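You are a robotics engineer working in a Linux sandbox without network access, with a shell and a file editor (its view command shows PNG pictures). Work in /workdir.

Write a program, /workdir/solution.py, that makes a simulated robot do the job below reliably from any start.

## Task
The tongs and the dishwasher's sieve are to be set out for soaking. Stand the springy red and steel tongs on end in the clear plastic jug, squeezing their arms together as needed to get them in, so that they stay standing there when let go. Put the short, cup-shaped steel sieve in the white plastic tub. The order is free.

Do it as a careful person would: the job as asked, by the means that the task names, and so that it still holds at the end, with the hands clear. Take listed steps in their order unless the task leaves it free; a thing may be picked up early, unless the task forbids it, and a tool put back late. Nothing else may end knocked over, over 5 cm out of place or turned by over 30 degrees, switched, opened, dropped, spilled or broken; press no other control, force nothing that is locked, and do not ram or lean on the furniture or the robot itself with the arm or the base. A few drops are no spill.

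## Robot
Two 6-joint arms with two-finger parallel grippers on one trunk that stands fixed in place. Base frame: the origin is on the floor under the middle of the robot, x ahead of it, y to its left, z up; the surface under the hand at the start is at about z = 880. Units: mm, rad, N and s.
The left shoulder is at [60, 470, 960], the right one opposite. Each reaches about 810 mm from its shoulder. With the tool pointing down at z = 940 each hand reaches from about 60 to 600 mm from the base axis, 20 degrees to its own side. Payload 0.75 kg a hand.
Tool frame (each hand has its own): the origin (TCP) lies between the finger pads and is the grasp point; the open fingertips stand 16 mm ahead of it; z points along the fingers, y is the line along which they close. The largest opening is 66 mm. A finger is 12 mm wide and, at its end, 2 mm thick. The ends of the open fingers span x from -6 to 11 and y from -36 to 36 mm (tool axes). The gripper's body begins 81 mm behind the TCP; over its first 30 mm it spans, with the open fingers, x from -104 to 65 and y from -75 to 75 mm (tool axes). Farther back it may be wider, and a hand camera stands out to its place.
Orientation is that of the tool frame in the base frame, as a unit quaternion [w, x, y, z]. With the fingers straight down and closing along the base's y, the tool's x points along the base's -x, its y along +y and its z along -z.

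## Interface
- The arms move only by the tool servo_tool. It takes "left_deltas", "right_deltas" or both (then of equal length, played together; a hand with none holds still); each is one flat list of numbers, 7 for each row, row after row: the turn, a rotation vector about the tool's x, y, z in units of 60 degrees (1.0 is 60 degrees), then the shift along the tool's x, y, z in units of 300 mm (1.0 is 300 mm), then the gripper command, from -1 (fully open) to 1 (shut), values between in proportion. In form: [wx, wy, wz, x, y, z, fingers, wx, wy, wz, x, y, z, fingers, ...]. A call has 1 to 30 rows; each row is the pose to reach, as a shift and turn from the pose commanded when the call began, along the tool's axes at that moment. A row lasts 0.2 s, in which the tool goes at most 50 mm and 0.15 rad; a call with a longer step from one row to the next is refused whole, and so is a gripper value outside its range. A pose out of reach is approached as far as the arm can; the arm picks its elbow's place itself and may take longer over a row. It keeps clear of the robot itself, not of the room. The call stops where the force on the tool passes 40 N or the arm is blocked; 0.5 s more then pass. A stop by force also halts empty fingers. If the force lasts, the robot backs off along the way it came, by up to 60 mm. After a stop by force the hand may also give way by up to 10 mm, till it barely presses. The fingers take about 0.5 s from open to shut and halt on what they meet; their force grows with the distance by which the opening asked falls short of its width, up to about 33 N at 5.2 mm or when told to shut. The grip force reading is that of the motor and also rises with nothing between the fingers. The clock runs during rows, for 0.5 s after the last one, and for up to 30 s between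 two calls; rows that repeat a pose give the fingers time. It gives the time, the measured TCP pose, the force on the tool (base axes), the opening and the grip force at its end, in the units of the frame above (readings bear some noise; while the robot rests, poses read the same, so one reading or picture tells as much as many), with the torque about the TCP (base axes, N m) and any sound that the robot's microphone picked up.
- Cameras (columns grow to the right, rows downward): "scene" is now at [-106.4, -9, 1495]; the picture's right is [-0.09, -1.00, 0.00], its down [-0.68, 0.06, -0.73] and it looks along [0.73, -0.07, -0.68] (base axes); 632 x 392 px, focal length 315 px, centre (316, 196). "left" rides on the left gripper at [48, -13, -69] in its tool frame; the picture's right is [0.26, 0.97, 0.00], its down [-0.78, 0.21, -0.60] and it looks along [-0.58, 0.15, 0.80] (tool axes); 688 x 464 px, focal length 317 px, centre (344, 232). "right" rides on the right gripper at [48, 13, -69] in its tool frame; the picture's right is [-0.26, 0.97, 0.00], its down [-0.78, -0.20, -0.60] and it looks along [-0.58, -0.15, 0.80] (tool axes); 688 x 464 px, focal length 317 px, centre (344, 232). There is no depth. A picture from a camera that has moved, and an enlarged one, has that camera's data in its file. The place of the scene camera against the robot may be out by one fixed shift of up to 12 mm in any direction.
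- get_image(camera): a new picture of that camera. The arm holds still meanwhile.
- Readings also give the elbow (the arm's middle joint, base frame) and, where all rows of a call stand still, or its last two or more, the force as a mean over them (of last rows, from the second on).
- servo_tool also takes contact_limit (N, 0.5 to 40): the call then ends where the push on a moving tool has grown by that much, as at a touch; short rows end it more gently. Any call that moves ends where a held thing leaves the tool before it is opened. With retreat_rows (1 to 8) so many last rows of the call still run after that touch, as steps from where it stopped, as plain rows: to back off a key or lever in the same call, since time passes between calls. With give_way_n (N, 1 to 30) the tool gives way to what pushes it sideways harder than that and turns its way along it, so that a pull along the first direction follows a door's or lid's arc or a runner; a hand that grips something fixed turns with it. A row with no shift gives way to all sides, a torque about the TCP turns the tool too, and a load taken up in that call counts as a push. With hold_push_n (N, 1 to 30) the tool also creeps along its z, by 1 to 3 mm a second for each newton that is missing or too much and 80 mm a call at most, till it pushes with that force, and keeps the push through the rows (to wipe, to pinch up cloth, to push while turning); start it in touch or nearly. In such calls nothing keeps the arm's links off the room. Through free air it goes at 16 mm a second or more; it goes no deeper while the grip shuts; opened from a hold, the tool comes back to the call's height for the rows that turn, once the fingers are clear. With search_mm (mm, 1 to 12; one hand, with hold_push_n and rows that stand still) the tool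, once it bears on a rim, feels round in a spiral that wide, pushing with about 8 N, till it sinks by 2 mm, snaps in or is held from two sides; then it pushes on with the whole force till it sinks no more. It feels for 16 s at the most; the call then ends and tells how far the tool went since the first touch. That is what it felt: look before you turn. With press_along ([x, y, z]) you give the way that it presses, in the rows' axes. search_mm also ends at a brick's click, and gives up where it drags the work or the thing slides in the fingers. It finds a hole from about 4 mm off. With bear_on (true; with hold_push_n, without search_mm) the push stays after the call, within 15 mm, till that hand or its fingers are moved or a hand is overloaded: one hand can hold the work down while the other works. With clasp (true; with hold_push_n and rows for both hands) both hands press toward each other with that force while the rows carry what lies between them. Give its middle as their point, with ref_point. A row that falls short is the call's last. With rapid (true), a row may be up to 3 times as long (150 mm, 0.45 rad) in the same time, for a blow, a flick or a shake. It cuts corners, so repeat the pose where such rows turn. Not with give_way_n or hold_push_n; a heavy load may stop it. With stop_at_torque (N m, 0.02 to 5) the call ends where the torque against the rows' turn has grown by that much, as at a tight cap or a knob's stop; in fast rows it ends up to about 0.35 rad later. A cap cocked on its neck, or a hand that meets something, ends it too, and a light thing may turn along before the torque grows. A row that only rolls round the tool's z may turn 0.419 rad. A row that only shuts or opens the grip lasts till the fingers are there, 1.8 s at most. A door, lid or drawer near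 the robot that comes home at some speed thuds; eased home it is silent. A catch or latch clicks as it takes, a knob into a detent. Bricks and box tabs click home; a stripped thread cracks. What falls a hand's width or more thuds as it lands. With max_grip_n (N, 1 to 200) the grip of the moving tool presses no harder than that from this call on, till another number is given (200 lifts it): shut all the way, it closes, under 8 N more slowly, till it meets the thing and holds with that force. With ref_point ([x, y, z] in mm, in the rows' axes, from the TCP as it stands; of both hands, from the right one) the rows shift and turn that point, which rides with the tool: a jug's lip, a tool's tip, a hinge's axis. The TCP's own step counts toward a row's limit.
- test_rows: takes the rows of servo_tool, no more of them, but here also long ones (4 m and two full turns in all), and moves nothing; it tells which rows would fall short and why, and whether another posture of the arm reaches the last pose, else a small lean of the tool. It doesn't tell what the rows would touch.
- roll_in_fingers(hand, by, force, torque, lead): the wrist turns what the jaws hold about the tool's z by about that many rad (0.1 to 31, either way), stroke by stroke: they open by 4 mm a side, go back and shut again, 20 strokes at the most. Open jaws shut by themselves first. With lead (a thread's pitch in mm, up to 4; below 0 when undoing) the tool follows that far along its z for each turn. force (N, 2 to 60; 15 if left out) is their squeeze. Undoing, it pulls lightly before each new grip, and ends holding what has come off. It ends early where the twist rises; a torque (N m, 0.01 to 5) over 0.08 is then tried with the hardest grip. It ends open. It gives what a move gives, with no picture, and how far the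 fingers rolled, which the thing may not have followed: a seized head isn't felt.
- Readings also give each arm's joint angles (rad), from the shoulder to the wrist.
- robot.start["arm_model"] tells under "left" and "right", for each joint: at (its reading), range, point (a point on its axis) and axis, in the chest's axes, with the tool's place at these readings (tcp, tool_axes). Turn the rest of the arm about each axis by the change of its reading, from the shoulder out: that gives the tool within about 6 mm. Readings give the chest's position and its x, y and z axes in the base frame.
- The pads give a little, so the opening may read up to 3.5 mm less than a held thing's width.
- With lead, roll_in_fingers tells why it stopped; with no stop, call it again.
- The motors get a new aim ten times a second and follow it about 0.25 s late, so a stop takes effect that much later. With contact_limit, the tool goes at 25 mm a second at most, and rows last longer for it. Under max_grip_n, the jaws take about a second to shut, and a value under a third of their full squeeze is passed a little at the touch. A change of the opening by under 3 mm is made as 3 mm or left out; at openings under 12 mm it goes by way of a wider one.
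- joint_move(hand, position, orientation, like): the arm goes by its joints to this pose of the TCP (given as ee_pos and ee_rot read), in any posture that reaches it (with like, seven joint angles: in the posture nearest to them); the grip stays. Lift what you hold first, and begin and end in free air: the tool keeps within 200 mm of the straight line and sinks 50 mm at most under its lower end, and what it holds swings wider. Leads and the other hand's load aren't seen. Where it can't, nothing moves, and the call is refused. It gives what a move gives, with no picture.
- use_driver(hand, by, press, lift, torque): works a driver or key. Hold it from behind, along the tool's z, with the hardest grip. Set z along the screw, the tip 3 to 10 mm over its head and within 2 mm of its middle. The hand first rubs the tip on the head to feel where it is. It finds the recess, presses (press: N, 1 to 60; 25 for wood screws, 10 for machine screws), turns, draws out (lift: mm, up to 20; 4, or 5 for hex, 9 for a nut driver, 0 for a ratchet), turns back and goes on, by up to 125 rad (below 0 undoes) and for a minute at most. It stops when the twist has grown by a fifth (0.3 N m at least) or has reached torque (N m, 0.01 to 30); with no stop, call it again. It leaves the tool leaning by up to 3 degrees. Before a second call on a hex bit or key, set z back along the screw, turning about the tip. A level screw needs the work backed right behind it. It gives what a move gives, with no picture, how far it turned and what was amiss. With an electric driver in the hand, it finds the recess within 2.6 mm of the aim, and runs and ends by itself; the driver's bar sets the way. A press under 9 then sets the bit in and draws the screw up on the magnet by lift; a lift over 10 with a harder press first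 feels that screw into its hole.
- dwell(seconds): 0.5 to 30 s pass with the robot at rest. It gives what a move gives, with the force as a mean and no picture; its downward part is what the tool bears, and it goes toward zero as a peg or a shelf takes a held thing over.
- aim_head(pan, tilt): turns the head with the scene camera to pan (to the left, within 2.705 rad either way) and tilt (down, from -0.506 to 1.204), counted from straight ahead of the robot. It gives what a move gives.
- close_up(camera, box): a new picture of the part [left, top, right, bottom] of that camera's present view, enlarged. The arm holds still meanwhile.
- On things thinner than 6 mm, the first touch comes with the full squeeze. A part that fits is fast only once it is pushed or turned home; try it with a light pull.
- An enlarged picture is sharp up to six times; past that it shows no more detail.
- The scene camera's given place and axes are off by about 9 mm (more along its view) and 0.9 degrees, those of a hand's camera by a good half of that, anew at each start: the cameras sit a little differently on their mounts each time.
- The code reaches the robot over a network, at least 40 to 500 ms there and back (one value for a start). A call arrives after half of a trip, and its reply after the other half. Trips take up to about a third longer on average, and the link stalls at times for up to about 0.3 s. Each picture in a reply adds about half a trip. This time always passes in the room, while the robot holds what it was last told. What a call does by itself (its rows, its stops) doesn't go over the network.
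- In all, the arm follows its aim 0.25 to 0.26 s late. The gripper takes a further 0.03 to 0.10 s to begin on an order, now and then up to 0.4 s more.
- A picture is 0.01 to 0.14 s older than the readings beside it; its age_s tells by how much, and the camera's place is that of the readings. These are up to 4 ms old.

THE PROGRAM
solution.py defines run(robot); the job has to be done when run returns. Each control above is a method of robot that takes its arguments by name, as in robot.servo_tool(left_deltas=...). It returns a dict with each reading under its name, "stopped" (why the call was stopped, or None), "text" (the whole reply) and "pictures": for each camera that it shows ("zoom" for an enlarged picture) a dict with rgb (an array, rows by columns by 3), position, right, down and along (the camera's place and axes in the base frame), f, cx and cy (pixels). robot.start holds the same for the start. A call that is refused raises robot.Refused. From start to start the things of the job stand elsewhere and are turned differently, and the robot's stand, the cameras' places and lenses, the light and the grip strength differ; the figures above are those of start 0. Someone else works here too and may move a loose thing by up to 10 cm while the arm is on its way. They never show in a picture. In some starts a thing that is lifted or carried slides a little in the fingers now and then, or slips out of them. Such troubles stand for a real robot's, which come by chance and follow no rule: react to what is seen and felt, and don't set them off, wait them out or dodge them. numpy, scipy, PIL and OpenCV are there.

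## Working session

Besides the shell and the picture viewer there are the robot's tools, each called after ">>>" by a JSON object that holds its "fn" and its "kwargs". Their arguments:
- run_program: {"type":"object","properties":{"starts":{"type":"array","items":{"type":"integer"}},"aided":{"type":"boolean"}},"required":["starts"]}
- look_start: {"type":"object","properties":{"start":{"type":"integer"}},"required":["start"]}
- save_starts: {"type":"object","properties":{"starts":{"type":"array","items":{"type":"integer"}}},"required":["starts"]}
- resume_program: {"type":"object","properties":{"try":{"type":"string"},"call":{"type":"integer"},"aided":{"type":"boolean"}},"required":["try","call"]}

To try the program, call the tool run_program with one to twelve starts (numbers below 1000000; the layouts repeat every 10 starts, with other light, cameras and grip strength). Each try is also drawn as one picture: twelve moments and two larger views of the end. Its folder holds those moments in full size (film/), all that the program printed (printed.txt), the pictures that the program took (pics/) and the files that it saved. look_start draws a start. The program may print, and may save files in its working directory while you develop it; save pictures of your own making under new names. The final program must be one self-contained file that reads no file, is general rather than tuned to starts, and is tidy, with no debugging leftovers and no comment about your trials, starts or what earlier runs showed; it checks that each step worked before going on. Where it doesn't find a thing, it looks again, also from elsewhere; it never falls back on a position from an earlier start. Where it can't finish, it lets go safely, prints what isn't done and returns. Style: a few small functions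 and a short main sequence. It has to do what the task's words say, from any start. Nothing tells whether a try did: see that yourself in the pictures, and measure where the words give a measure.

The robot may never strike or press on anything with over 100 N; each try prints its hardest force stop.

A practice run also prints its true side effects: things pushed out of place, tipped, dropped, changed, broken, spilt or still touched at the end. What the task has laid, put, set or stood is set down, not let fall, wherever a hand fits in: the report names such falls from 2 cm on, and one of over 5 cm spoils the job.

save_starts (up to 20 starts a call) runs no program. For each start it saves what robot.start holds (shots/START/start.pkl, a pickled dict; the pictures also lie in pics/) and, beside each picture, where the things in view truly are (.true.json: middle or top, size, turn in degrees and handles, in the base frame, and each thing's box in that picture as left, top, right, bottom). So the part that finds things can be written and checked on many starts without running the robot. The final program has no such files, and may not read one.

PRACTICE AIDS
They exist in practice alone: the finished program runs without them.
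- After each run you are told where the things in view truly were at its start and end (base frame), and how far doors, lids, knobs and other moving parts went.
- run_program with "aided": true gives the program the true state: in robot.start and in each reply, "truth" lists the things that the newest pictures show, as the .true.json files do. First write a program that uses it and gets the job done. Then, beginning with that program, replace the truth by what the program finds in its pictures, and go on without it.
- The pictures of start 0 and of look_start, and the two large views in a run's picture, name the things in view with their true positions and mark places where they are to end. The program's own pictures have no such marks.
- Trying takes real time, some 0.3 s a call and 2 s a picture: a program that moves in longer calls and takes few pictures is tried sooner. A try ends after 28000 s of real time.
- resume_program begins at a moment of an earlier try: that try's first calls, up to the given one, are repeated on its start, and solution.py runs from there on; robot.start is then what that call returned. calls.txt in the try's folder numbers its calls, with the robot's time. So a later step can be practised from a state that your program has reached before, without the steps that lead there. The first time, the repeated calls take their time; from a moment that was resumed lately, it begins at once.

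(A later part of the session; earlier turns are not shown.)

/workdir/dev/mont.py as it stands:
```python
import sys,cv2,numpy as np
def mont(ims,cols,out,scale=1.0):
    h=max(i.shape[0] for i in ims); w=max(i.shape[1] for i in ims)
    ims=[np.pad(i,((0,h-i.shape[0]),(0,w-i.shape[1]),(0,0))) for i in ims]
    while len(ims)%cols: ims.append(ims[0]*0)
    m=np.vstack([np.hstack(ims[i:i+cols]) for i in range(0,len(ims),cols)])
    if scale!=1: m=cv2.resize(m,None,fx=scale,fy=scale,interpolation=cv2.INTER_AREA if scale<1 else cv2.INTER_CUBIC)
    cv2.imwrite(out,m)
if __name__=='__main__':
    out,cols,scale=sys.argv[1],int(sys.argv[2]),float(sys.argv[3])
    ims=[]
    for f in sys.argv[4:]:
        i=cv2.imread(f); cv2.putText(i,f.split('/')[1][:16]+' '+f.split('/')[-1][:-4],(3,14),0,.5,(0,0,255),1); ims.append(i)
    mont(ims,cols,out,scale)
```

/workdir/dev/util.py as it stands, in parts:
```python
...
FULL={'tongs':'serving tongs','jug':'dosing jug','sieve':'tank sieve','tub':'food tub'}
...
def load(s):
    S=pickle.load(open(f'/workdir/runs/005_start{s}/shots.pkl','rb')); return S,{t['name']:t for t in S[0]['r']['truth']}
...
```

View /workdir/dev/a.png

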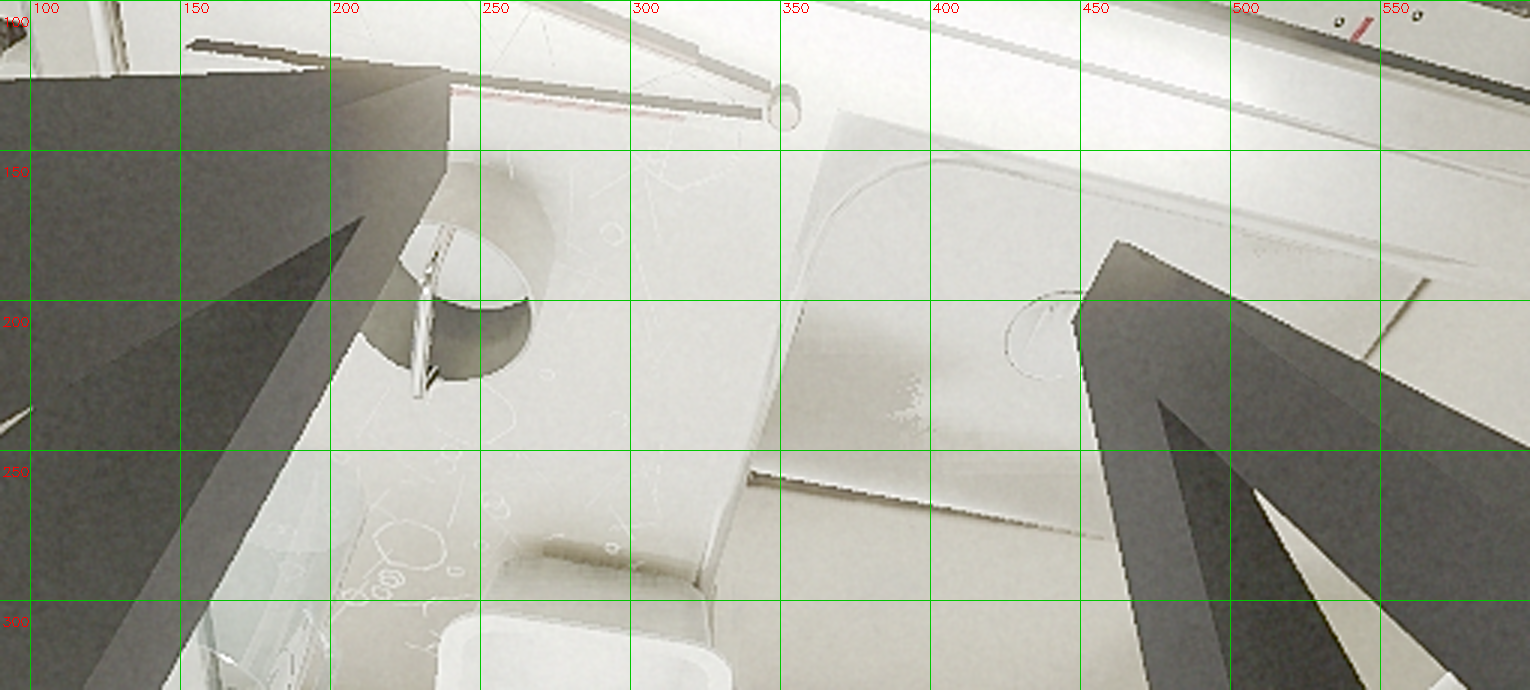

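```bash
cd /workdir; cat dev/main.py
```

```text
"""Sets the sieve in the tub and stands the tongs in the jug, with the left arm.

Things are found by laying their outlines on the edges in the pictures. The same outlines, seen by the scene
camera and the hand camera, calibrate the cameras and the joints. Lengths are in mm, poses are 4 x 4 matrices.
"""
from collections import namedtuple

import cv2
import numpy as np
from numpy.linalg import inv, norm
from scipy.optimize import least_squares
from scipy.spatial.transform import Rotation

BOARD = 868.0  # height of the drainboard
X, Y, Z = np.eye(3)
rng = np.random.default_rng(0)


class Setback(Exception):
    """A step did not go as planned, so the things have to be looked at anew."""


# ---------------------------------------------------------------- geometry

def frame(shift=(0, 0, 0), turn=(0, 0, 0)):
    """Poses from shifts and rotation vectors (one or many)."""
    shift, turn = np.broadcast_arrays(np.asarray(shift, float), np.asarray(turn, float))
    pose = np.zeros(shift.shape[:-1] + (4, 4))
    pose[..., :3, :3] = Rotation.from_rotvec(turn.reshape(-1, 3).copy()).as_matrix().reshape(shift.shape + (3,))
    pose[..., :3, 3], pose[..., 3, 3] = shift, 1
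    return pose


def nudge(x):
    return frame(x[..., :3], x[..., 3:])


def slide(axis, length):
    return frame(np.multiply.outer(length, axis))


def spin(axis, angle):
    return frame(turn=np.multiply.outer(angle, axis))


def apply(pose, points):
    return points[..., :3] @ np.swapaxes(pose[..., :3, :3], -1, -2) + pose[..., None, :3, 3]


def turn_of(pose):
    return Rotation.from_matrix(pose[..., :3, :3]).as_rotvec()


def gap(a, b):
    """Distance and angle between poses."""
    return norm(a[..., :3, 3] - b[..., :3, 3], axis=-1), norm(turn_of(inv(a) @ b), axis=-1)


def optimise(score, size, rounds=12, count=1200):
    """Cross-entropy search for the best x, beginning with a standard normal spread."""
    mean, root = np.zeros(size), np.eye(size)
    for step in range(rounds):
        x = mean + rng.normal(size=(count * (1 if step else 4), size)) @ root.T
        best = x[np.argsort(-score(x))[:max(count // 30, 2 * size)]]
        mean = best.mean(0)
        root = np.linalg.cholesky(.85 * np.cov(best.T) + .15 * root @ root.T)
    return best[0]


# ---------------------------------------------------------------- shapes
# An outline lists points with their tangents, in the thing's own frame, as seen from the place `eye`.

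def line(a, b, n):
    a, b = np.array(a, float), np.array(b, float)
    return np.c_[a + np.outer((np.arange(n) + .5) / n, b - a), np.tile((b - a) / norm(b - a), (n, 1))]


def arc(r, z, middle, half, n, x=0, y=0):
    a = middle + half * (2 * np.arange(n) + 1 - n) / n
    return np.c_[x + r * np.cos(a), y + r * np.sin(a), np.full(n, z), -np.sin(a), np.cos(a), np.zeros(n)]


def flanks(eye, r0, z0, r1, z1, n):
    r = r0 + (r1 - r0) * (eye[2] - z0) / (z1 - z0)
    half = np.arccos(np.clip(r / np.hypot(*eye[:2]), -1, 1))
    ends = np.exp(1j * (np.arctan2(eye[1], eye[0]) + np.array([-half, half])))
    return [line([r0 * e.real, r0 * e.imag, z0], [r1 * e.real, r1 * e.imag, z1], n) for e in ends]


def wire(eye, r, corners):
    edges = []
    for a, b in zip(np.array(corners), np.array(corners[1:])):
        side = np.cross(b - a, eye - a)
        edges += [line(a + s * side / norm(side), b + s * side / norm(side), int(norm(b - a) / 5)) for s in (r, -r)]
    return edges


def rounded(a, b, r, z):
    corners = [arc(r, z, np.arctan2(t, s), np.pi / 4, 5, s * (a - r), t * (b - r)) for s in (1, -1) for t in (1, -1)]
    return (corners + [line([s, r - b, z], [s, b - r, z], 8) for s in (a, -a)]
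            + [line([r - a, s, z], [a - r, s, z], 8) for s in (b, -b)])


def cup_outline(eye):
    return [arc(38, 60, 0, np.pi, 56), *flanks(eye, 38.5, 14, 38.5, 58, 8)]


def bail_outline(eye):
    return wire(eye, 2.3, [[-38, 0, 60], [-29, 0, 85.5], [29, 0, 85.5], [38, 0, 60]])


def jug_outline(eye):
    near = np.arctan2(eye[1], eye[0])
    return [arc(55, 140, 0, np.pi, 48), arc(48, 0, near, 1.4, 16), arc(46.3, 3, near + np.pi, 1.2, 16),
            *flanks(eye, 48, 0, 55, 140, 16)]


def handle_outline(eye):
    return wire(eye, 5, [[58, 0, 120], [87, 0, 117], [87, 0, 48], [55, 0, 32]])


def tub_outline(eye):
    return rounded(88, 81, 32, 64) + rounded(75, 68.3, 20, 65)


def tongs_outline(eye, spread=.12):
    edges = [arc(7.4, 20, 0, np.pi, 12)]
    for side in (1, -1):
        def at(x, z):
            return [x, side * (5 + spread * x), z]
        edges += [line(at(12, z), at(237, z), 18) for z in (1, 17.5)] + [line(at(237, 2), at(237, 16), 5)]
        edges += [line(at(x, 2), at(x, 16), 3) for x in (37, 137) if side * eye[1] > 0]
    return edges


def finger_outline(eye):
    return [line([a, s * 33, 16.7], [x, s * y, z], n) for s in (1, -1)
            for a, x, y, z, n in ((9.4, -1, 33, 16.7, 8), (-1, -13.2, 35.7, -23.3, 14), (9.4, 14.2, 42.2, -6, 14))]


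# body: the main outline; extra: the part that tells how a round body is turned; yaws: the turns to search;
# solids: upright boxes as (x, half length, half width, corner radius, foot, top); middle: the point to look at.
Shape = namedtuple("Shape", "body extra yaws solids middle")
SHAPES = {
    "sieve": Shape(cup_outline, bail_outline, [0], [(0, 39, 39, 39, 0, 60), (0, 36, 3, 3, 60, 89)], (0, 0, 45)),
    "tub": Shape(tub_outline, None, range(0, 180, 6), [(0, 88, 81, 30, 0, 65)], (0, 0, 40)),
    "jug": Shape(jug_outline, handle_outline, [0], [(-4, 60, 56, 55, 0, 140), (70, 24, 8, 7, 25, 127)], (0, 0, 70)),
    "tongs": Shape(tongs_outline, None, range(0, 360, 3), [(115, 123, 30, 20, 0, 19)], (115, 0, 9)),
}


def whole(name):
    shape = SHAPES[name]
    return (lambda eye: shape.body(eye) + shape.extra(eye)) if name == "sieve" else shape.body


def middle(name, pose):
    return apply(pose, np.array([SHAPES[name].middle]))[0]


# ---------------------------------------------------------------- finding things in pictures

class View:
    """A picture as a field of edge directions, with its camera."""

    def __init__(self, picture, joints=None):
        self.given = np.eye(4)
        self.given[:3] = np.transpose([picture[key] for key in ("right", "down", "along", "position")])
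        self.camera, self.joints, self.rgb = self.given, joints, picture["rgb"]
        self.f, self.centre = picture["f"], np.array([picture["cx"], picture["cy"]])
        light = cv2.GaussianBlur(np.log(self.rgb.astype(np.float32) + 40), (0, 0), 1.0)
        gx, gy = cv2.Sobel(light, -1, 1, 0), cv2.Sobel(light, -1, 0, 1)
        energy = (gx * gx + gy * gy).sum(2)
        scale = cv2.dilate(energy, np.ones((5, 5))) + 6 * np.median(energy) + 1e-4
        self.field = np.dstack([(gy * gy - gx * gx).sum(2), -2 * (gx * gy).sum(2)]) / scale[..., None]
        self.blurred = {}

    def outline(self, shape, pose):
        return np.vstack(shape((inv(pose) @ self.camera)[:3, 3]))

    def project(self, edges, poses):
        """Pixels (u, v) and directions (du, dv) of the edges, one row for each pose."""
        to_camera, edges = (inv(self.camera) @ poses).reshape(-1, 4, 4), edges.T
        x, y, z = (to_camera[:, i, :3] @ edges[:3] + to_camera[:, i, 3:] for i in range(3))
        dx, dy, dz = (to_camera[:, i, :3] @ edges[3:] for i in range(3))
        x, y = x / np.maximum(z, 1), y / np.maximum(z, 1)
        du, dv = dx - x * dz, dy - y * dz
        length = np.sqrt(du * du + dv * dv) + 1e-9
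        return self.centre[0] + self.f * x, self.centre[1] + self.f * y, du / length, dv / length

    def response(self, u, v, du, dv, blur=1.0):
        """Near 1 where the picture has an edge of that direction, about 0 in clutter and on plain ground."""
        blur = 2 ** (round(2 * np.log2(np.clip(blur, .7, 16))) / 2)
        if blur not in self.blurred:
            self.blurred[blur] = cv2.GaussianBlur(self.field, (0, 0), blur) * np.float32(np.hypot(1, blur / 1.3))
        seen = cv2.remap(self.blurred[blur], np.float32(u - .5), np.float32(v - .5), cv2.INTER_LINEAR)
        return seen[..., 0] * (du * du - dv * dv) + seen[..., 1] * 2 * du * dv

    def match(self, shape, pose, blur=1.0):
        return self.response(*self.project(self.outline(shape, pose), pose), blur).mean()

    def trace(self, shape, pose):
        """The outline's points that have an edge close by, with that edge's pixels and normals."""
        edges = self.outline(shape, pose)
        u, v, du, dv = (row[0] for row in self.project(edges, pose))
        steps = np.arange(-3, 3.1, .25)
        strength = self.response(u + np.outer(steps, dv), v - np.outer(steps, du), du, dv, .7)
        step, found = steps[strength.argmax(0)], strength.max(0) > .3
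        return edges[found], np.array([u + step * dv, v - step * du, dv, -du])[:, found]


def fit(shape, views, pose, spread, pivot=None):
    """The pose near this one at which the outline fits the views best, and how well it fits.

    spread tells how far the thing may be shifted and turned, along and about the axes of pivot (or its own).
    """
    pivot = pose if pivot is None else pivot

    def placed(x):
        return pivot @ nudge(x * spread) @ (inv(pivot) @ pose)

    def score(x):
        total, poses = -.004 * (x * x).sum(1), placed(x)
        for view in views:
            u, v, du, dv = view.project(view.outline(shape, placed(x.mean(0))), poses)
            scatter = np.median(np.hypot(u[:60].std(0), v[:60].std(0)))
            total += view.response(u, v, du, dv, .22 * scatter).mean(1) / len(views)
        return total

    best = placed(optimise(score, 6, rounds=14))
    return best, np.mean([view.match(shape, best) for view in views])


def sweep(shape, view, poses, keep=4):
    """The few best and distinct of many poses (rows of them share one outline)."""
    scores = np.array([view.response(*view.project(view.outline(shape, row[len(row) // 2])[::2], row), 2.8).mean(1)
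                       for row in poses])
    poses, scores, best = poses.reshape(-1, 4, 4), scores.ravel(), []
    for _ in range(keep):
        best.append(poses[scores.argmax()])
        scores[norm(poses[:, :3, 3] - best[-1][:3, 3], axis=1) < 15] = -1
    return best


def search(name, view):
    """Where on the drainboard the picture most likely shows this thing."""
    shape, guesses = SHAPES[name], []
    ys, xs = np.meshgrid(np.arange(-240, 420, 5.), np.arange(280, 820, 5.), indexing="ij")
    spots = frame(np.stack([xs, ys, np.full_like(xs, BOARD)], -1)).reshape(4, -1, 4, 4)
    for yaw in np.radians(shape.yaws):
        guesses += sweep(shape.body, view, spots @ spin(Z, yaw), keep=1 if len(shape.yaws) > 1 else 5)
    guesses.sort(key=lambda pose: -view.match(shape.body, pose, 2.8))
    turn = .03 if shape.extra is None else 0
    return max((fit(shape.body, [view], pose, [4, 4, 4, .005, .005, turn]) for pose in guesses[:5]), key=lambda f: f[1])[0]


def refine(name, views, pose, spread):
    """Fits a thing closely; a round one is also turned until its bail or handle fits."""
    shape = SHAPES[name]
    if shape.extra is None:
        return fit(shape.body, views, pose, spread)
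    pose, quality = fit(shape.body, views, pose, np.multiply(spread, [1, 1, 1, 1, 1, 0]))
    turned = pose @ spin(Z, np.radians(np.arange(0, 360, 2)))
    return max(turned, key=lambda p: sum(view.match(shape.extra, p, 1.4) for view in views)), quality


# ---------------------------------------------------------------- the arm's geometry

SHOULDER = np.array([60.0, 470.0, 960.0])
UPPER, FORE, HAND, CRANK = np.hypot(300, 60), 300.0, 199.7, np.arctan2(60, 300)
MOUNT = frame([47.8, -12.7, -68.2], Rotation.from_matrix(
    [[.256, -.776, -.577], [.967, .205, .153], [0, -.597, .802]]).as_rotvec())  # the hand camera on the tool
LOW = np.array([-2.9, -1.7, CRANK + .3, -2.85, .26, -2.85])  # joint ranges, short of a straight elbow or wrist
HIGH = np.array([2.9, 1.15, 2.7, 2.85, 2.05, 2.85])


def forward(q):
    """The tool's pose at these joint angles."""
    q = np.moveaxis(q, -1, 0)
    return (frame(SHOULDER) @ spin(-Z, q[0]) @ spin(Y, q[1] + CRANK) @ slide(Z, UPPER) @ spin(Y, q[2] - CRANK)
            @ slide(Z, FORE) @ spin(-Z, q[3]) @ spin(Y, q[4]) @ spin(-Z, q[5]) @ slide(Z, HAND))


def inverse(tool):
    """The joint angles for this pose; out of reach the elbow comes out straight."""
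    x, y, z = np.moveaxis(tool[..., :3, 3] - HAND * tool[..., :3, 2] - SHOULDER, -1, 0)
    bend = np.arccos(np.clip((x * x + y * y + z * z - UPPER ** 2 - FORE ** 2) / (2 * UPPER * FORE), -1, 1))
    pan = -np.arctan2(y, x)
    lift = np.arctan2(np.hypot(x, y), z) - np.arctan2(FORE * np.sin(bend), UPPER + FORE * np.cos(bend))
    w = spin(Y, -lift - bend) @ spin(Z, pan) @ tool
    return np.stack([pan, lift - CRANK, bend + CRANK, -np.arctan2(w[..., 1, 2], w[..., 0, 2]),
                     np.arccos(np.clip(w[..., 2, 2], -1, 1)), -np.arctan2(w[..., 2, 1], -w[..., 2, 0])], -1)


def pointing(azimuth, tilt, roll=0.0):
    """The tool tilted from straight down toward this azimuth, and rolled about its own axis."""
    return spin(Z, azimuth) @ spin(Y, np.pi - tilt) @ spin(Z, roll)


def bearing(pose):
    return np.arctan2(pose[1, 3] - SHOULDER[1], pose[0, 3] - SHOULDER[0])


def hand_balls(width):
    """The gripper as balls (x, y, z, radius), the fingers first."""
    fingers = [(3.5 + i * (3 + .14 * s), j * (width / 2 + 2 + .22 * s), 16.7 - s, 2 + .16 * s)
               for s in (2, 12, 25, 42, 62) for i in (1, -1) for j in (1, -1)]
    rail = [(x, y, -98, 21) for x in (-12, 12) for y in (-56, 0, 56)]
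    return np.array(fingers + rail + [(53, -14, -75, 14), (-82, 0, -122, 36), (0, 0, -135, 40), (0, 0, -195, 45)])


def clearance(tools, balls, things):
    """For each tool pose and ball, the distance to the nearest thing or to the drainboard's raised edge."""
    points = apply(tools, balls)
    room = points[..., 2] - BOARD - 12
    for name, pose in things.items():
        x, y, z = np.moveaxis(apply(inv(pose), points), -1, 0)
        for centre, a, b, r, foot, top in SHAPES[name].solids:
            aside = np.hypot(np.maximum(abs(x - centre) - a + r, 0), np.maximum(abs(y) - b + r, 0)) - r
            above = np.maximum(z - top, foot - z)
            outside = np.hypot(np.maximum(aside, 0), np.maximum(above, 0))
            room = np.minimum(room, outside + np.minimum(np.maximum(aside, above), 0))
    return room - balls[:, 3]


def crowding(room, wanted):
    """A cost that grows as the least room falls short of what is wanted."""
    return (np.maximum(wanted - room, 0).max(-1) / 10) ** 2


def strain(q):
    """A cost that grows near the ends of the joints' ranges, and is huge beyond them."""
    slack = np.minimum(q - LOW, HIGH - q).min(-1)
    return np.maximum(.2 - slack, 0) ** 2 * 15 + (slack < 0) * (100 - 100 * slack)


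# ---------------------------------------------------------------- cameras and calibration

class Eyes:
    """Takes pictures, and keeps the errors of the joints, the hand camera and the scene camera."""
    DOUBT = np.array([.02, .025, .03, .045, .05, .08, 4, 4, 6, .008, .008, .008, 9, 9, 11, .011, .011, .011])

    def __init__(self, robot):
        self.robot, self.errors = robot, np.zeros(18)
        self.mount = inv(read_pose(robot.start)) @ View(robot.start["pictures"]["left"]).given

    def correct(self, view, errors=None):
        errors = self.errors if errors is None else errors
        if view.joints is None:
            view.camera = view.given @ nudge(errors[12:])
        else:
            view.camera = forward(view.joints + errors[:6]) @ nudge(errors[6:12]) @ MOUNT
        return view

    def aim(self, pan):
        self.robot.aim_head(pan=pan, tilt=.76)
        self.wide = View(self.robot.get_image(camera="scene")["pictures"]["scene"])

    def scene(self, point, reach):
        """An enlarged picture that shows so many mm to either side of the point."""
        x, y, z = apply(inv(self.correct(self.wide).camera), np.array([point], float))[0]
        size = np.array(self.wide.rgb.shape[1::-1])
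        half = size * np.clip(reach * self.wide.f / z / size[0], 1 / 12, 1 / 2)
        centre = np.clip(self.wide.centre + self.wide.f * np.array([x, y]) / z, half, size - half)
        box = np.r_[centre - half, centre + half].tolist()
        return self.correct(View(self.robot.close_up(camera="scene", box=box)["pictures"]["zoom"]))

    def hand(self):
        view = View(self.robot.get_image(camera="left")["pictures"]["left"])
        view.joints = inverse(view.given @ inv(self.mount))
        return self.correct(view)

    def adjust(self, sightings, things):
        """Finds the errors, and the places of the things, that best explain the traced edges."""
        def poses(x):
            flat = x[18:].reshape(-1, 3) * [20, 20, .1]
            return {name: level(pose) @ frame([dx, dy, 0], yaw * Z) for (name, pose), (dx, dy, yaw) in zip(things.items(), flat)}

        def misfit(x):
            errors, places, misses = x[:18] * self.DOUBT, poses(x), [x]
            for view, traces in sightings:
                self.correct(view, errors)
                for name, (edges, (u, v, nu, nv)) in traces.items():
                    pose = forward(view.joints + errors[:6]) if name == "fingers" else places[name]
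                    pu, pv = view.project(edges, pose)[:2]
                    misses.append(((pu[0] - u) * nu + (pv[0] - v) * nv) / 2)
            return np.concatenate(misses)

        x = least_squares(misfit, np.r_[self.errors / self.DOUBT, np.zeros(3 * len(things))], loss="soft_l1", max_nfev=15).x
        self.errors = x[:18] * self.DOUBT
        things.update(poses(x))


def level(pose):
    """This pose, set flat on the drainboard."""
    return frame([*pose[:2, 3], BOARD], np.arctan2(pose[1, 0], pose[0, 0]) * Z)


def read_pose(reply):
    return frame(reply["left_ee_pos"], Rotation.from_quat(np.roll(reply["left_ee_rot"], -1)).as_rotvec())


def layout_outline(things):
    """The outlines of all things together, in the base frame."""
    def outline(eye):
        parts = [(np.vstack(whole(name)(apply(inv(pose), eye[None])[0])), pose) for name, pose in things.items()]
        return [np.c_[apply(pose, edges), edges[:, 3:] @ pose[:3, :3].T][::2] for edges, pose in parts]
    return outline


def sight_layout(eyes, view, things, doubt):
    """Lines the things up with a hand camera's picture and traces their edges and the fingers'."""
    tool = forward(view.joints + eyes.errors[:6])
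    tries = [fit(layout_outline(things), [view], np.eye(4), [8, 8, 8, doubt, doubt, doubt], tool) for _ in range(3)]
    shift = max(tries, key=lambda f: f[1])[0]
    traces = {name: view.trace(whole(name), shift @ pose) for name, pose in things.items()}
    traces["fingers"] = view.trace(finger_outline, fit(finger_outline, [view], tool, [4, 4, 6, .005, .005, .005])[0])
    return view, traces
```

```bash
cd /workdir; cat dev/util.py; echo ------; cat dev/t_find.py; echo ------; cat solution.py; ls runs | tail -30
```

```text
import pickle,cv2,numpy as np
from mont import mont
from scipy.spatial.transform import Rotation
np.set_printoptions(precision=1,suppress=True,linewidth=200)
def Rz(a): c,s=np.cos(a),np.sin(a); return np.array([[c,-s,0],[s,c,0],[0,0,1.]])
FULL={'tongs':'serving tongs','jug':'dosing jug','sieve':'tank sieve','tub':'food tub'}
def truth(name,T):
    if isinstance(T,list): T={t['name']:t for t in T}
    t=T[FULL[name]]; y=np.radians(t['yaw']); c=np.array(t['centre'],float)
    if name=='jug': c[:2]-=19*np.array([np.cos(y),np.sin(y)])
    if name=='tongs': c=c+Rz(y)@[-114.5,13.5,0]
    c[2]=t['foot_top_z'][0]+(name=='tongs')
    M=np.eye(4); M[:3,:3]=Rz(y); M[:3,3]=c; return M
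def load(s):
    S=pickle.load(open(f'/workdir/runs/005_start{s}/shots.pkl','rb')); return S,{t['name']:t for t in S[0]['r']['truth']}
def draw(view,items,k=1.0):
    im=cv2.resize(view.rgb[...,::-1].copy(),None,fx=k,fy=k,interpolation=cv2.INTER_CUBIC)
    for edges,T,col in items:
        X=(np.linalg.inv(view.camera)@T@np.c_[edges[:,:3],np.ones(len(edges))].T)[:3]
        for x,y,z in X.T:
            if z>1: cv2.circle(im,(int((view.cx+view.f*x/z)*k),int((view.cy+view.f*y/z)*k)),1,col,-1)
    return im
def rv(T): return np.degrees(Rotation.from_matrix(T[:3,:3]).as_rotvec())
MOUNT=np.eye(4); MOUNT[:3]=[[0.256,-0.776,-0.577,47.76],[0.967,0.205,0.153,-12.66],[0,-0.597,0.802,-68.2]]
------
from main import *
from util import *
import time,main
class Rb: pass
ims=[]
for s in range(10):
    S,T=load(s); t0=time.time()
    rb=Rb(); rb.start=pickle.load(open(f'../shots/{s}/start.pkl','rb')); eyes=Eyes(rb)
    over=View(S[1]['pic']); Zs={n:View([x for x in S if x['tag']==FULL[n]][0]['pic']) for n in SHAPES}
    things={}; sight=[]; msg=''
    for n in SHAPES:
        p=search(n,over); q0=over.match(SHAPES[n].body,p); p,ql=refine(n,[Zs[n]],p,[3,3,5,.01,.01,.02]); things[n]=p
        tr=truth(n,T); dy=rv(inv(tr)@p)[2]
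        if n in('sieve','tub'): dy=(dy+90)%180-90
        msg+=f' {n} {q0:.2f} {ql:.2f} {p[:3,3]-tr[:3,3]} {dy:.0f};'
        sight.append((Zs[n],{n:Zs[n].trace(whole(n),p)}))
        if n in('jug','sieve') and s<4: ims.append(draw(Zs[n],[(Zs[n].outline(f,p),p,(0,255,0)) for f in SHAPES[n][:2]])[:,130:500])
    print(s,msg,round(time.time()-t0,1))
    eyes.adjust(sight,things)
    H={x['tag']:x['pic'] for x in S[6:]}
    def hv(tag):
        v=View(H[tag]); v.joints=inverse(v.given@inv(eyes.mount)); return eyes.correct(v)
    for k,tag in enumerate(['h_sieve','h_jug','h_tub2','h_tub3']):
        sight.append(sight_layout(eyes,hv(tag),things,.02 if k else .06)); eyes.adjust(sight,things)
    msg=''
    for tag in ['h_tub','h_jug2','h_tongs']:
        v=hv(tag); tool=forward(v.joints+eyes.errors[:6]); D,sc=fit(layout_outline(things),[v],np.eye(4),[4,4,4,.015,.015,.015],tool); msg+=f' {tag} {(D@tool-tool)[:3,3]} {rv(D)}'
    print('   dq',np.degrees(eyes.errors[:6]),'things',[np.round(things[n][:2,3]-truth(n,T)[:2,3],1).tolist() for n in things],round(time.time()-t0,1)); print('  ',msg)
mont(ims,4,'a.png')
------
import numpy as np, pickle, cv2
from scipy.spatial.transform import Rotation as Rot
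SHOULDER=np.array([60.,470.,960.])
UP,FORE,HAND,BEND=np.hypot(300,60),300.,199.7,np.arctan2(60,300)
def Rz(a): c,s=np.cos(a),np.sin(a); return np.array([[c,-s,0],[s,c,0],[0,0,1.]])
def Ry(a): c,s=np.cos(a),np.sin(a); return np.array([[c,0,s],[0,1.,0],[-s,0,c]])
def fk(q):
    A=Rz(-q[0]); e=SHOULDER+A@Ry(q[1]+BEND)[:,2]*UP
    B=A@Ry(q[1]+q[2]); w=e+B[:,2]*FORE
    R=B@Rz(-q[3])@Ry(q[4])@Rz(-q[5])
    return w+R[:,2]*HAND,R
def ik(p,R,near):
    w=p-R[:,2]*HAND-SHOULDER
    d=np.linalg.norm(w)
    c=np.clip((d*d-UP**2-FORE**2)/(2*UP*FORE),-1,1); e=np.arccos(c)
    q0=-np.arctan2(w[1],w[0])
    q1=np.arctan2(np.hypot(w[0],w[1]),w[2])-np.arctan2(FORE*np.sin(e),UP+FORE*c)-BEND
    q2=e+BEND
    M=(Rz(-q0)@Ry(q1+q2)).T@R
    out=[]
    for s in (1,-1):
        q4=s*np.arccos(np.clip(M[2,2],-1,1)); q3=-np.arctan2(s*M[1,2],s*M[0,2]); q5=-np.arctan2(s*M[2,1],-s*M[2,0])
        out.append(np.array([q0,q1,q2,q3,q4,q5]))
    return min(out,key=lambda q:np.abs(q-near)[3:5].sum())
def pose(r,h='left'):
    q=r[h+'_ee_rot']; return np.array(r[h+'_ee_pos']), Rot.from_quat([q[1],q[2],q[3],q[0]]).as_matrix()
def joints(r): return np.delete(r['left_joint angles'],2)
def tool(az,tilt,roll=0):
    return (Rot.from_euler('z',az,degrees=True)*Rot.from_euler('y',180-tilt,degrees=True)*Rot.from_euler('z',roll,degrees=True)).as_matrix()
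class Arm:
    def __init__(s,robot):
        s.robot=robot; s.r=robot.start; s.p,s.R=pose(s.r); s.R=tool(0,0); s.log=[]; s.g=-1
    def go(s,p2,R2,g=None,speed=30,**kw):
        if g is not None: s.g=g
        p2=np.array(p2,float)
        d=s.R.T@(p2-s.p); w=Rot.from_matrix(s.R.T@R2).as_rotvec()
        n=int(max(np.linalg.norm(d)/speed,np.linalg.norm(w)/.12))+1
        rows=[]
        for i in range(1,n+1): rows+=list(w*i/n/(np.pi/3))+list(d*i/n/300)+[s.g]
        s.r=s.robot.servo_tool(left_deltas=[float(v) for v in rows],**kw)
        s.p,s.R=p2,R2
        s.log.append(dict(p=p2,R=R2,r={k:v for k,v in s.r.items() if k!='pictures'}))
        return s.r
def proj(c,P):
    d=np.asarray(P,float)-c['position']; z=d@c['along']
    return np.stack([c['cx']+c['f']*(d@c['right'])/z,c['cy']+c['f']*(d@c['down'])/z],-1)
def zoom(robot,cam,c,P,half):
    u,v=proj(c,P); H,W=c['rgb'].shape[:2]
    w=max(half*c['f']/((np.array(P)-c['position'])@c['along']),W/12); h=w*H/W
    u=np.clip(u,w,W-w); v=np.clip(v,h,H-h)
    return robot.close_up(camera=cam,box=[float(x) for x in(u-w,v-h,u+w,v+h)])
def run(robot):
    a=Arm(robot); shots=[]
    a.go([300,420,1150],tool(0,0))
    h=robot.aim_head(pan=0.17,tilt=0.76)
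    r=robot.get_image(camera='scene'); c=r['pictures']['scene']
    T={t['name']:t for t in r['truth']}
    def keep(tag,r):
        k=list(r['pictures'])[0]
        shots.append(dict(tag=tag,pic=r['pictures'][k],r={k:v for k,v in r.items() if k!='pictures'}))
    keep('full',r)
    keep('over',zoom(robot,'scene',c,[520,100,910],440))
    for n in ['serving tongs','dosing jug','tank sieve','food tub']:
        keep(n,zoom(robot,'scene',c,T[n]['centre'],160))
    def az(p): return np.degrees(np.arctan2(p[1]-470,p[0]-60))
    def look(tag,P,dist,azo,tilt,roll):
        P=np.array(P,float); R=tool(az(P)+azo,tilt,roll)
        view=R@np.array([-.42,.13,.9]); view/=np.linalg.norm(view)
        p=P-view*dist-R@[48,-13,-69]
        p[2]=max(p[2],1060)
        w=p-R[:,2]*HAND-SHOULDER
        if np.linalg.norm(w)>590: p-=w*(1-590/np.linalg.norm(w))
        a.go(p,R); keep(tag,robot.get_image(camera='left'))
    look('h_tongs',T['serving tongs']['centre'],300,-30,10,0)
    look('h_sieve',T['tank sieve']['centre'],280,0,15,0)
    look('h_tub',T['food tub']['centre'],330,0,30,0)
    look('h_jug',T['dosing jug']['centre'],300,0,30,0)
    look('h_tub2',T['food tub']['centre'],300,0,55,90)
    look('h_tub3',T['food tub']['centre'],280,0,65,165)
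    look('h_jug2',T['dosing jug']['centre'],280,0,65,165)
    pickle.dump(shots,open('shots.pkl','wb'))
    R=tool(-30,60,0)
    a.go([500,250,1100],tool(-30,60,90)); a.go([500,250,1100],R)
    for D in (590,596,600,603,605):
        u=np.array([.85,-.45,.27]); u/=np.linalg.norm(u)
        p=SHOULDER+u*D+R[:,2]*HAND
        print(D,robot.test_rows(left_deltas=[0,0,0]+[float(v) for v in R.T@(p-a.p)/300]+[-1])['text'][:300])
002_start0
003_start0
004_start0
004_start1
005_start0
005_start1
005_start2
005_start3
005_start4
005_start5
005_start6
005_start7
005_start8
005_start9
```

```bash
cd /workdir/dev; sed -i 's/view\.cx/view.centre[0]/; s/view\.cy/view.centre[1]/' util.py; time python3 t_find.py
```

```text
0  sieve 0.53 0.55 [-0.6 -6.1  8.6] 2; tub 0.29 0.00 [  95.3 -374.5    0.8] 89; jug 0.25 0.31 [14.6 -5.1 -0. ] 8; tongs 0.38 0.00 [ 425.1 -271.9    0.5] -5; 19.9
   dq [-2.9 -4.2  6.4  3.5 -7.  -6.1] things [[4.0, -1.2], [93.1, -375.6], [6.8, -3.2], [422.5, -280.8]] 29.7
    h_tub [-3.  -1.8  3.1] [-0.8  0.6 -0.4] h_jug2 [-1.2 -0.5  3.2] [-0.7 -0.4 -0.1] h_tongs [-4.  -4.9  0.8] [-0.4  0.7 -1.2]
1  sieve 0.49 0.57 [-8.2  0.8 -1.7] 3; tub 0.45 0.53 [-11.8   0.9  -0.1] 0; jug 0.31 0.42 [-8.5  0.2 -0.2] 0; tongs 0.37 0.00 [ 368.5 -246.4   -2.4] -5; 13.7
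   dq [-0.1 -0.1  0.1 -1.1  2.2  0.2] things [[-5.3, 5.7], [-5.0, 6.4], [-3.4, 5.0], [368.4, -237.5]] 21.5
    h_tub [-0.4  1.  -1.3] [-0.3 -0.3  0. ] h_jug2 [ 0.2 -0.6  0.4] [ 0.2 -0.1 -0. ] h_tongs [-0.4  2.  -4.2] [-0.6 -0.5 -0.2]
2  sieve 0.51 0.56 [15.2 11.3 10.7] -0; tub 0.24 0.05 [ 100.8 -257.1   -1. ] 1; jug 0.26 0.40 [18.8 11.   4.6] -103; tongs 0.35 0.00 [ 433.6 -514.1   -0.5] -177; 8.7
   dq [-0.8 -1.7  2.2  2.5  1.3 -5.3] things [[-15.0, 0.9], [38.9, -263.2], [-12.2, 0.9], [400.2, -520.9]] 16.6
    h_tub [ 0.5 -1.9  3.1] [0.3 0.1 0.1] h_jug2 [-0.7  4.7  1.1] [ 0.3 -0.3  0. ] h_tongs [ 0.1  3.4 -5. ] [-0.2 -0.6 -0.4]
3  sieve 0.52 0.43 [ 4.9 -4.8 -4.4] -6; tub 0.39 0.46 [-4.3 -8.6 12.7] -0; jug 0.30 0.37 [ 6.6 -8.7  3.8] 6; tongs 0.34 0.00 [ 443.2 -278.8    2.2] -10; 9.5
   dq [-0.1 -0.  -0.5  2.1  2.7 -5.1] things [[-11.7, -3.3], [-10.1, -7.3], [-12.1, -6.4], [434.4, -275.5]] 18.5
    h_tub [-0.6  1.7  0. ] [-0.3 -0.3 -0.3] h_jug2 [ 0.2 -1.7 -1. ] [0.3 0.1 0.3] h_tongs [ 2.5 -0.6 -1.8] [ 0.2 -0.2 -0.4]
4  sieve 0.45 0.48 [-18.7   2.    8.6] 1; tub 0.43 0.47 [-22.    2.3  12.9] -0; jug 0.27 0.11 [  65.4 -144.4   -1.4] -136; tongs 0.37 0.00 [ 427.6 -261.8   -2.2] -7; 8.8
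   dq [ 0.3  0.2 -0.6 -3.6  3.4 -0.8] things [[-4.1, 9.7], [-4.3, 10.4], [64.4, -134.1], [437.7, -254.7]] 15.6
    h_tub [-1.2  1.1 -0.4] [-0.1 -0.1  0.2] h_jug2 [ 1.1 -1.4 -0. ] [ 0.2 -0.2  0.4] h_tongs [-1.4  1.7 -0.8] [-0.2 -0.  -0.5]
5  sieve 0.45 0.57 [ -7.6 -14.7 -10.5] -2; tub 0.44 0.47 [-13.8 -17.8  -7.9] -0; jug 0.28 0.42 [ -9.7 -13.9  -9.2] -4; tongs 0.37 0.00 [ 399.1 -280.5   -7.2] -7; 7.5
   dq [-0.4 -0.2 -0.1  2.4  2.3  1.4] things [[-8.7, -3.7], [-9.7, -5.5], [-10.4, -3.2], [398.4, -278.0]] 15.7
    h_tub [ 0.3 -0.2  1.3] [ 0.1 -0.2  0. ] h_jug2 [2.9 0.2 0.8] [-0.1  0.6 -0.2] h_tongs [ 1.6 -2.2 -2.8] [ 0.  -0.2  0.4]
6  sieve 0.50 0.54 [  0.6 -14.9   7.3] -1; tub 0.42 0.45 [  1.5 -19.5   8.2] -1; jug 0.31 0.42 [ -0.3 -17.5   7.3] 2; tongs 0.33 0.00 [ 432.7 -285.8    0.3] -12; 7.5
   dq [ 1.   1.3 -1.9 -2.7  1.9 -5. ] things [[-2.9, -2.2], [-1.1, -4.6], [-2.6, -3.5], [435.4, -273.4]] 18.0
    h_tub [0.8 0.6 0.6] [0.1 0.1 0.2] h_jug2 [-1.7 -0.4 -1. ] [-0.2 -0.6  0.1] h_tongs [ 1.7 -1.7 -0.9] [-0.1 -0.1 -0.1]
7  sieve 0.53 0.60 [-3.7  5.5 -0.6] 2; tub 0.30 0.00 [  81.5 -320.3   -2.4] 88; jug 0.31 0.44 [-3.5  5.1  1.7] 46; tongs 0.38 0.00 [ 348.8 -306.     1.4] -4; 6.8
   dq [ 0.3 -0.8  1.1 -3.7 -0.7 -2.2] things [[0.3, 10.1], [93.9, -328.8], [3.5, 10.3], [356.8, -312.0]] 14.8
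    h_tub [-0.7  0.9  3. ] [-0.2  0.3 -0. ] h_jug2 [-0.3  1.8  1.7] [-0.  -0.7 -0. ] h_tongs [ 0.7  2.1 -1. ] [ 0.2  0.1 -0. ]
8  sieve 0.54 0.53 [-24.   11.9   6.8] 1; tub 0.44 0.54 [-26.3  15.4  11.2] 1; jug 0.29 0.41 [-18.4  13.7   3.1] 170; tongs 0.34 0.00 [ 408.7 -244.2   -2.8] -8; 10.0
   dq [ 0.  -0.1  0.   0.2  0.4 -1. ] things [[-2.5, 0.0], [-2.0, -0.9], [-2.4, -1.1], [424.5, -251.8]] 22.4
    h_tub [0.3 0.6 0.6] [ 0.   0.2 -0.2] h_jug2 [ 0.4 -1.1  0.9] [ 0.5 -0.1  0.2] h_tongs [ 2.4  0.8 -1.3] [-0.1 -0.1 -0.7]
9  sieve 0.46 0.53 [  2.   18.8 -11.4] 6; tub 0.40 0.45 [  0.6  28.7 -14.4] 2; jug 0.22 0.21 [  48.8 -123.3   -1.9] 142; tongs 0.37 0.00 [ 412.3 -469.9    0.7] -173; 10.5
   dq [-2.  -0.2 -0.3  0.7  0.2  2.4] things [[7.5, 12.3], [7.4, 21.9], [64.3, -129.2], [417.1, -482.1]] 21.2
    h_tub [-0.1  0.5  2.4] [-0.4  0.1 -0. ] h_jug2 [ 0.5  0.2 -1.2] [ 0.2 -0.  -0.2] h_tongs [-1.6 -2.7 -1.4] [ 0.1 -0.   0.7]
real	3m15.305s
user	4m22.551s
sys	0m13.313s
```

```bash
cd /workdir/dev; cat > t_v.py <<'E'
from util import *
ims=[]
for s in (0,2,4,9):
    S,T=load(s); ims.append(cv2.resize(S[1]['pic']['rgb'][...,::-1],None,fx=1.2,fy=1.2)); print(S[1]['pic']['rgb'].shape,S[1]['pic']['f'])
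mont(ims,2,'b.png')
for s in range(10):
    S,T=load(s); print(s,[ (n,np.round(t['centre']).tolist(),t['yaw']) for n,t in T.items() if n not in FULL.values()])
E
python3 t_v.py; cat vis.py | head -80
```

```text
(392, 632, 3) 618.3
(392, 632, 3) 618.5
(392, 632, 3) 618.4
(392, 632, 3) 618.2
import cv2
import numpy as np
from scipy.spatial.transform import Rotation

TOP = 868.0
rng = np.random.default_rng(0)

def frame(shift=(0, 0, 0), turn=(0, 0, 0)):
    """Rigid transforms (4 x 4, batched) from shifts and rotation vectors."""
    shift, turn = np.broadcast_arrays(np.asarray(shift, float), np.asarray(turn, float))
    T = np.zeros(shift.shape[:-1] + (4, 4))
    T[..., :3, :3] = Rotation.from_rotvec(turn.reshape(-1, 3).copy()).as_matrix().reshape(T[..., :3, :3].shape)
    T[..., :3, 3] = shift
    T[..., 3, 3] = 1
    return T

inv = np.linalg.inv

def line(a, b, n):
    a, b = np.array(a, float), np.array(b, float)
    return np.c_[a + np.outer((np.arange(n) + .5) / n, b - a), np.tile(b - a, (n, 1))]

def arc(r, z, middle, half, n, x=0, y=0):
    a = middle + half * (2 * np.arange(n) + 1 - n) / n
    return np.c_[x + r * np.cos(a), y + r * np.sin(a), z + 0 * a, -np.sin(a), np.cos(a), 0 * a]

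def flanks(eye, r0, z0, r1, z1, n):
    r = r0 + (r1 - r0) * (eye[2] - z0) / (z1 - z0)
    half = np.arccos(np.clip(r / np.hypot(*eye[:2]), -1, 1))
    ends = np.exp(1j * (np.arctan2(eye[1], eye[0]) + np.array([-half, half])))
    return [line([r0 * e.real, r0 * e.imag, z0], [r1 * e.real, r1 * e.imag, z1], n) for e in ends]

def rod(eye, a, b, r, n):
    side = np.cross(np.subtract(b, a), eye - a)
    side *= r / np.linalg.norm(side)
    return [line(a + side, b + side, n), line(a - side, b - side, n)]

def rounded(a, b, r, z):
    corners = [arc(r, z, np.arctan2(t, s), np.pi / 4, 5, s * (a - r), t * (b - r)) for s in (1, -1) for t in (1, -1)]
    return corners + [e for s in (1, -1) for e in (line([s * a, r - b, z], [s * a, b - r, z], 8), line([r - a, s * b, z], [a - r, s * b, z], 8))]

def cup_edges(eye):
    near = np.arctan2(eye[1], eye[0])
    return [arc(38, 60, 0, np.pi, 56), *flanks(eye, 38.5, 14, 38.5, 58, 8)]

def bail_edges(eye):
    return rod(eye, [-26, 0, 85.5], [26, 0, 85.5], 2.5, 10) + rod(eye, [31, 0, 82], [37, 0, 62], 2.5, 4) + rod(eye, [-31, 0, 82], [-37, 0, 62], 2.5, 4)

def sieve_edges(eye):
    return cup_edges(eye) + bail_edges(eye)

def jug_edges(eye):
    near = np.arctan2(eye[1], eye[0])
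    return [arc(55, 140, 0, np.pi, 48), arc(48, 0, near, 1.4, 16), arc(46.3, 3, near + np.pi, 1.2, 16), *flanks(eye, 48, 0, 55, 140, 16)]

def tub_edges(eye):
    return rounded(88, 81, 32, 64) + rounded(75, 68.3, 20, 65)

def tongs_edges(eye, spread=.12):
    edges = [arc(7.4, 20, 0, np.pi, 10)]
    for s in (1, -1):
        def at(x, z, out=0):
            return [x, s * (5 + spread * x + out), z]
        edges += [line(at(12, 17.5), at(237, 17.5), 20), line(at(12, 1), at(237, 1), 20), line(at(237, 2), at(237, 16), 3)]
        edges += [line(at(x, 2, 2), at(x, 16, 2), 2) for x in (37, 137) if s * eye[1] > 0]
    return edges


class View:
    def __init__(self, picture):
        self.camera = np.eye(4)
        self.camera[:3] = np.transpose([picture[k] for k in ("right", "down", "along", "position")])
        self.f, self.cx, self.cy = picture["f"], picture["cx"], picture["cy"]
        self.rgb = picture["rgb"]
        light = cv2.GaussianBlur(np.log(self.rgb.astype(np.float32) + 40), (0, 0), 1.0)
        gx, gy = (cv2.Sobel(light, -1, *d) / 8 for d in ((1, 0), (0, 1)))
        energy = (gx * gx + gy * gy).sum(2)
        scale = cv2.dilate(energy, np.ones((5, 5))) + 6 * np.median(energy)
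        self.field = np.dstack([(gy * gy - gx * gx).sum(2), -2 * (gx * gy).sum(2)]) / scale[..., None]
        self.blurred = {}Traceback (most recent call last):
  File "/workdir/dev/t_v.py", line 7, in <module>
    S,T=load(s); print(s,[ (n,np.round(t['centre']).tolist(),t['yaw']) for n,t in T.items() if n not in FULL.values()])
                                                             ~^^^^^^^
KeyError: 'yaw'
```

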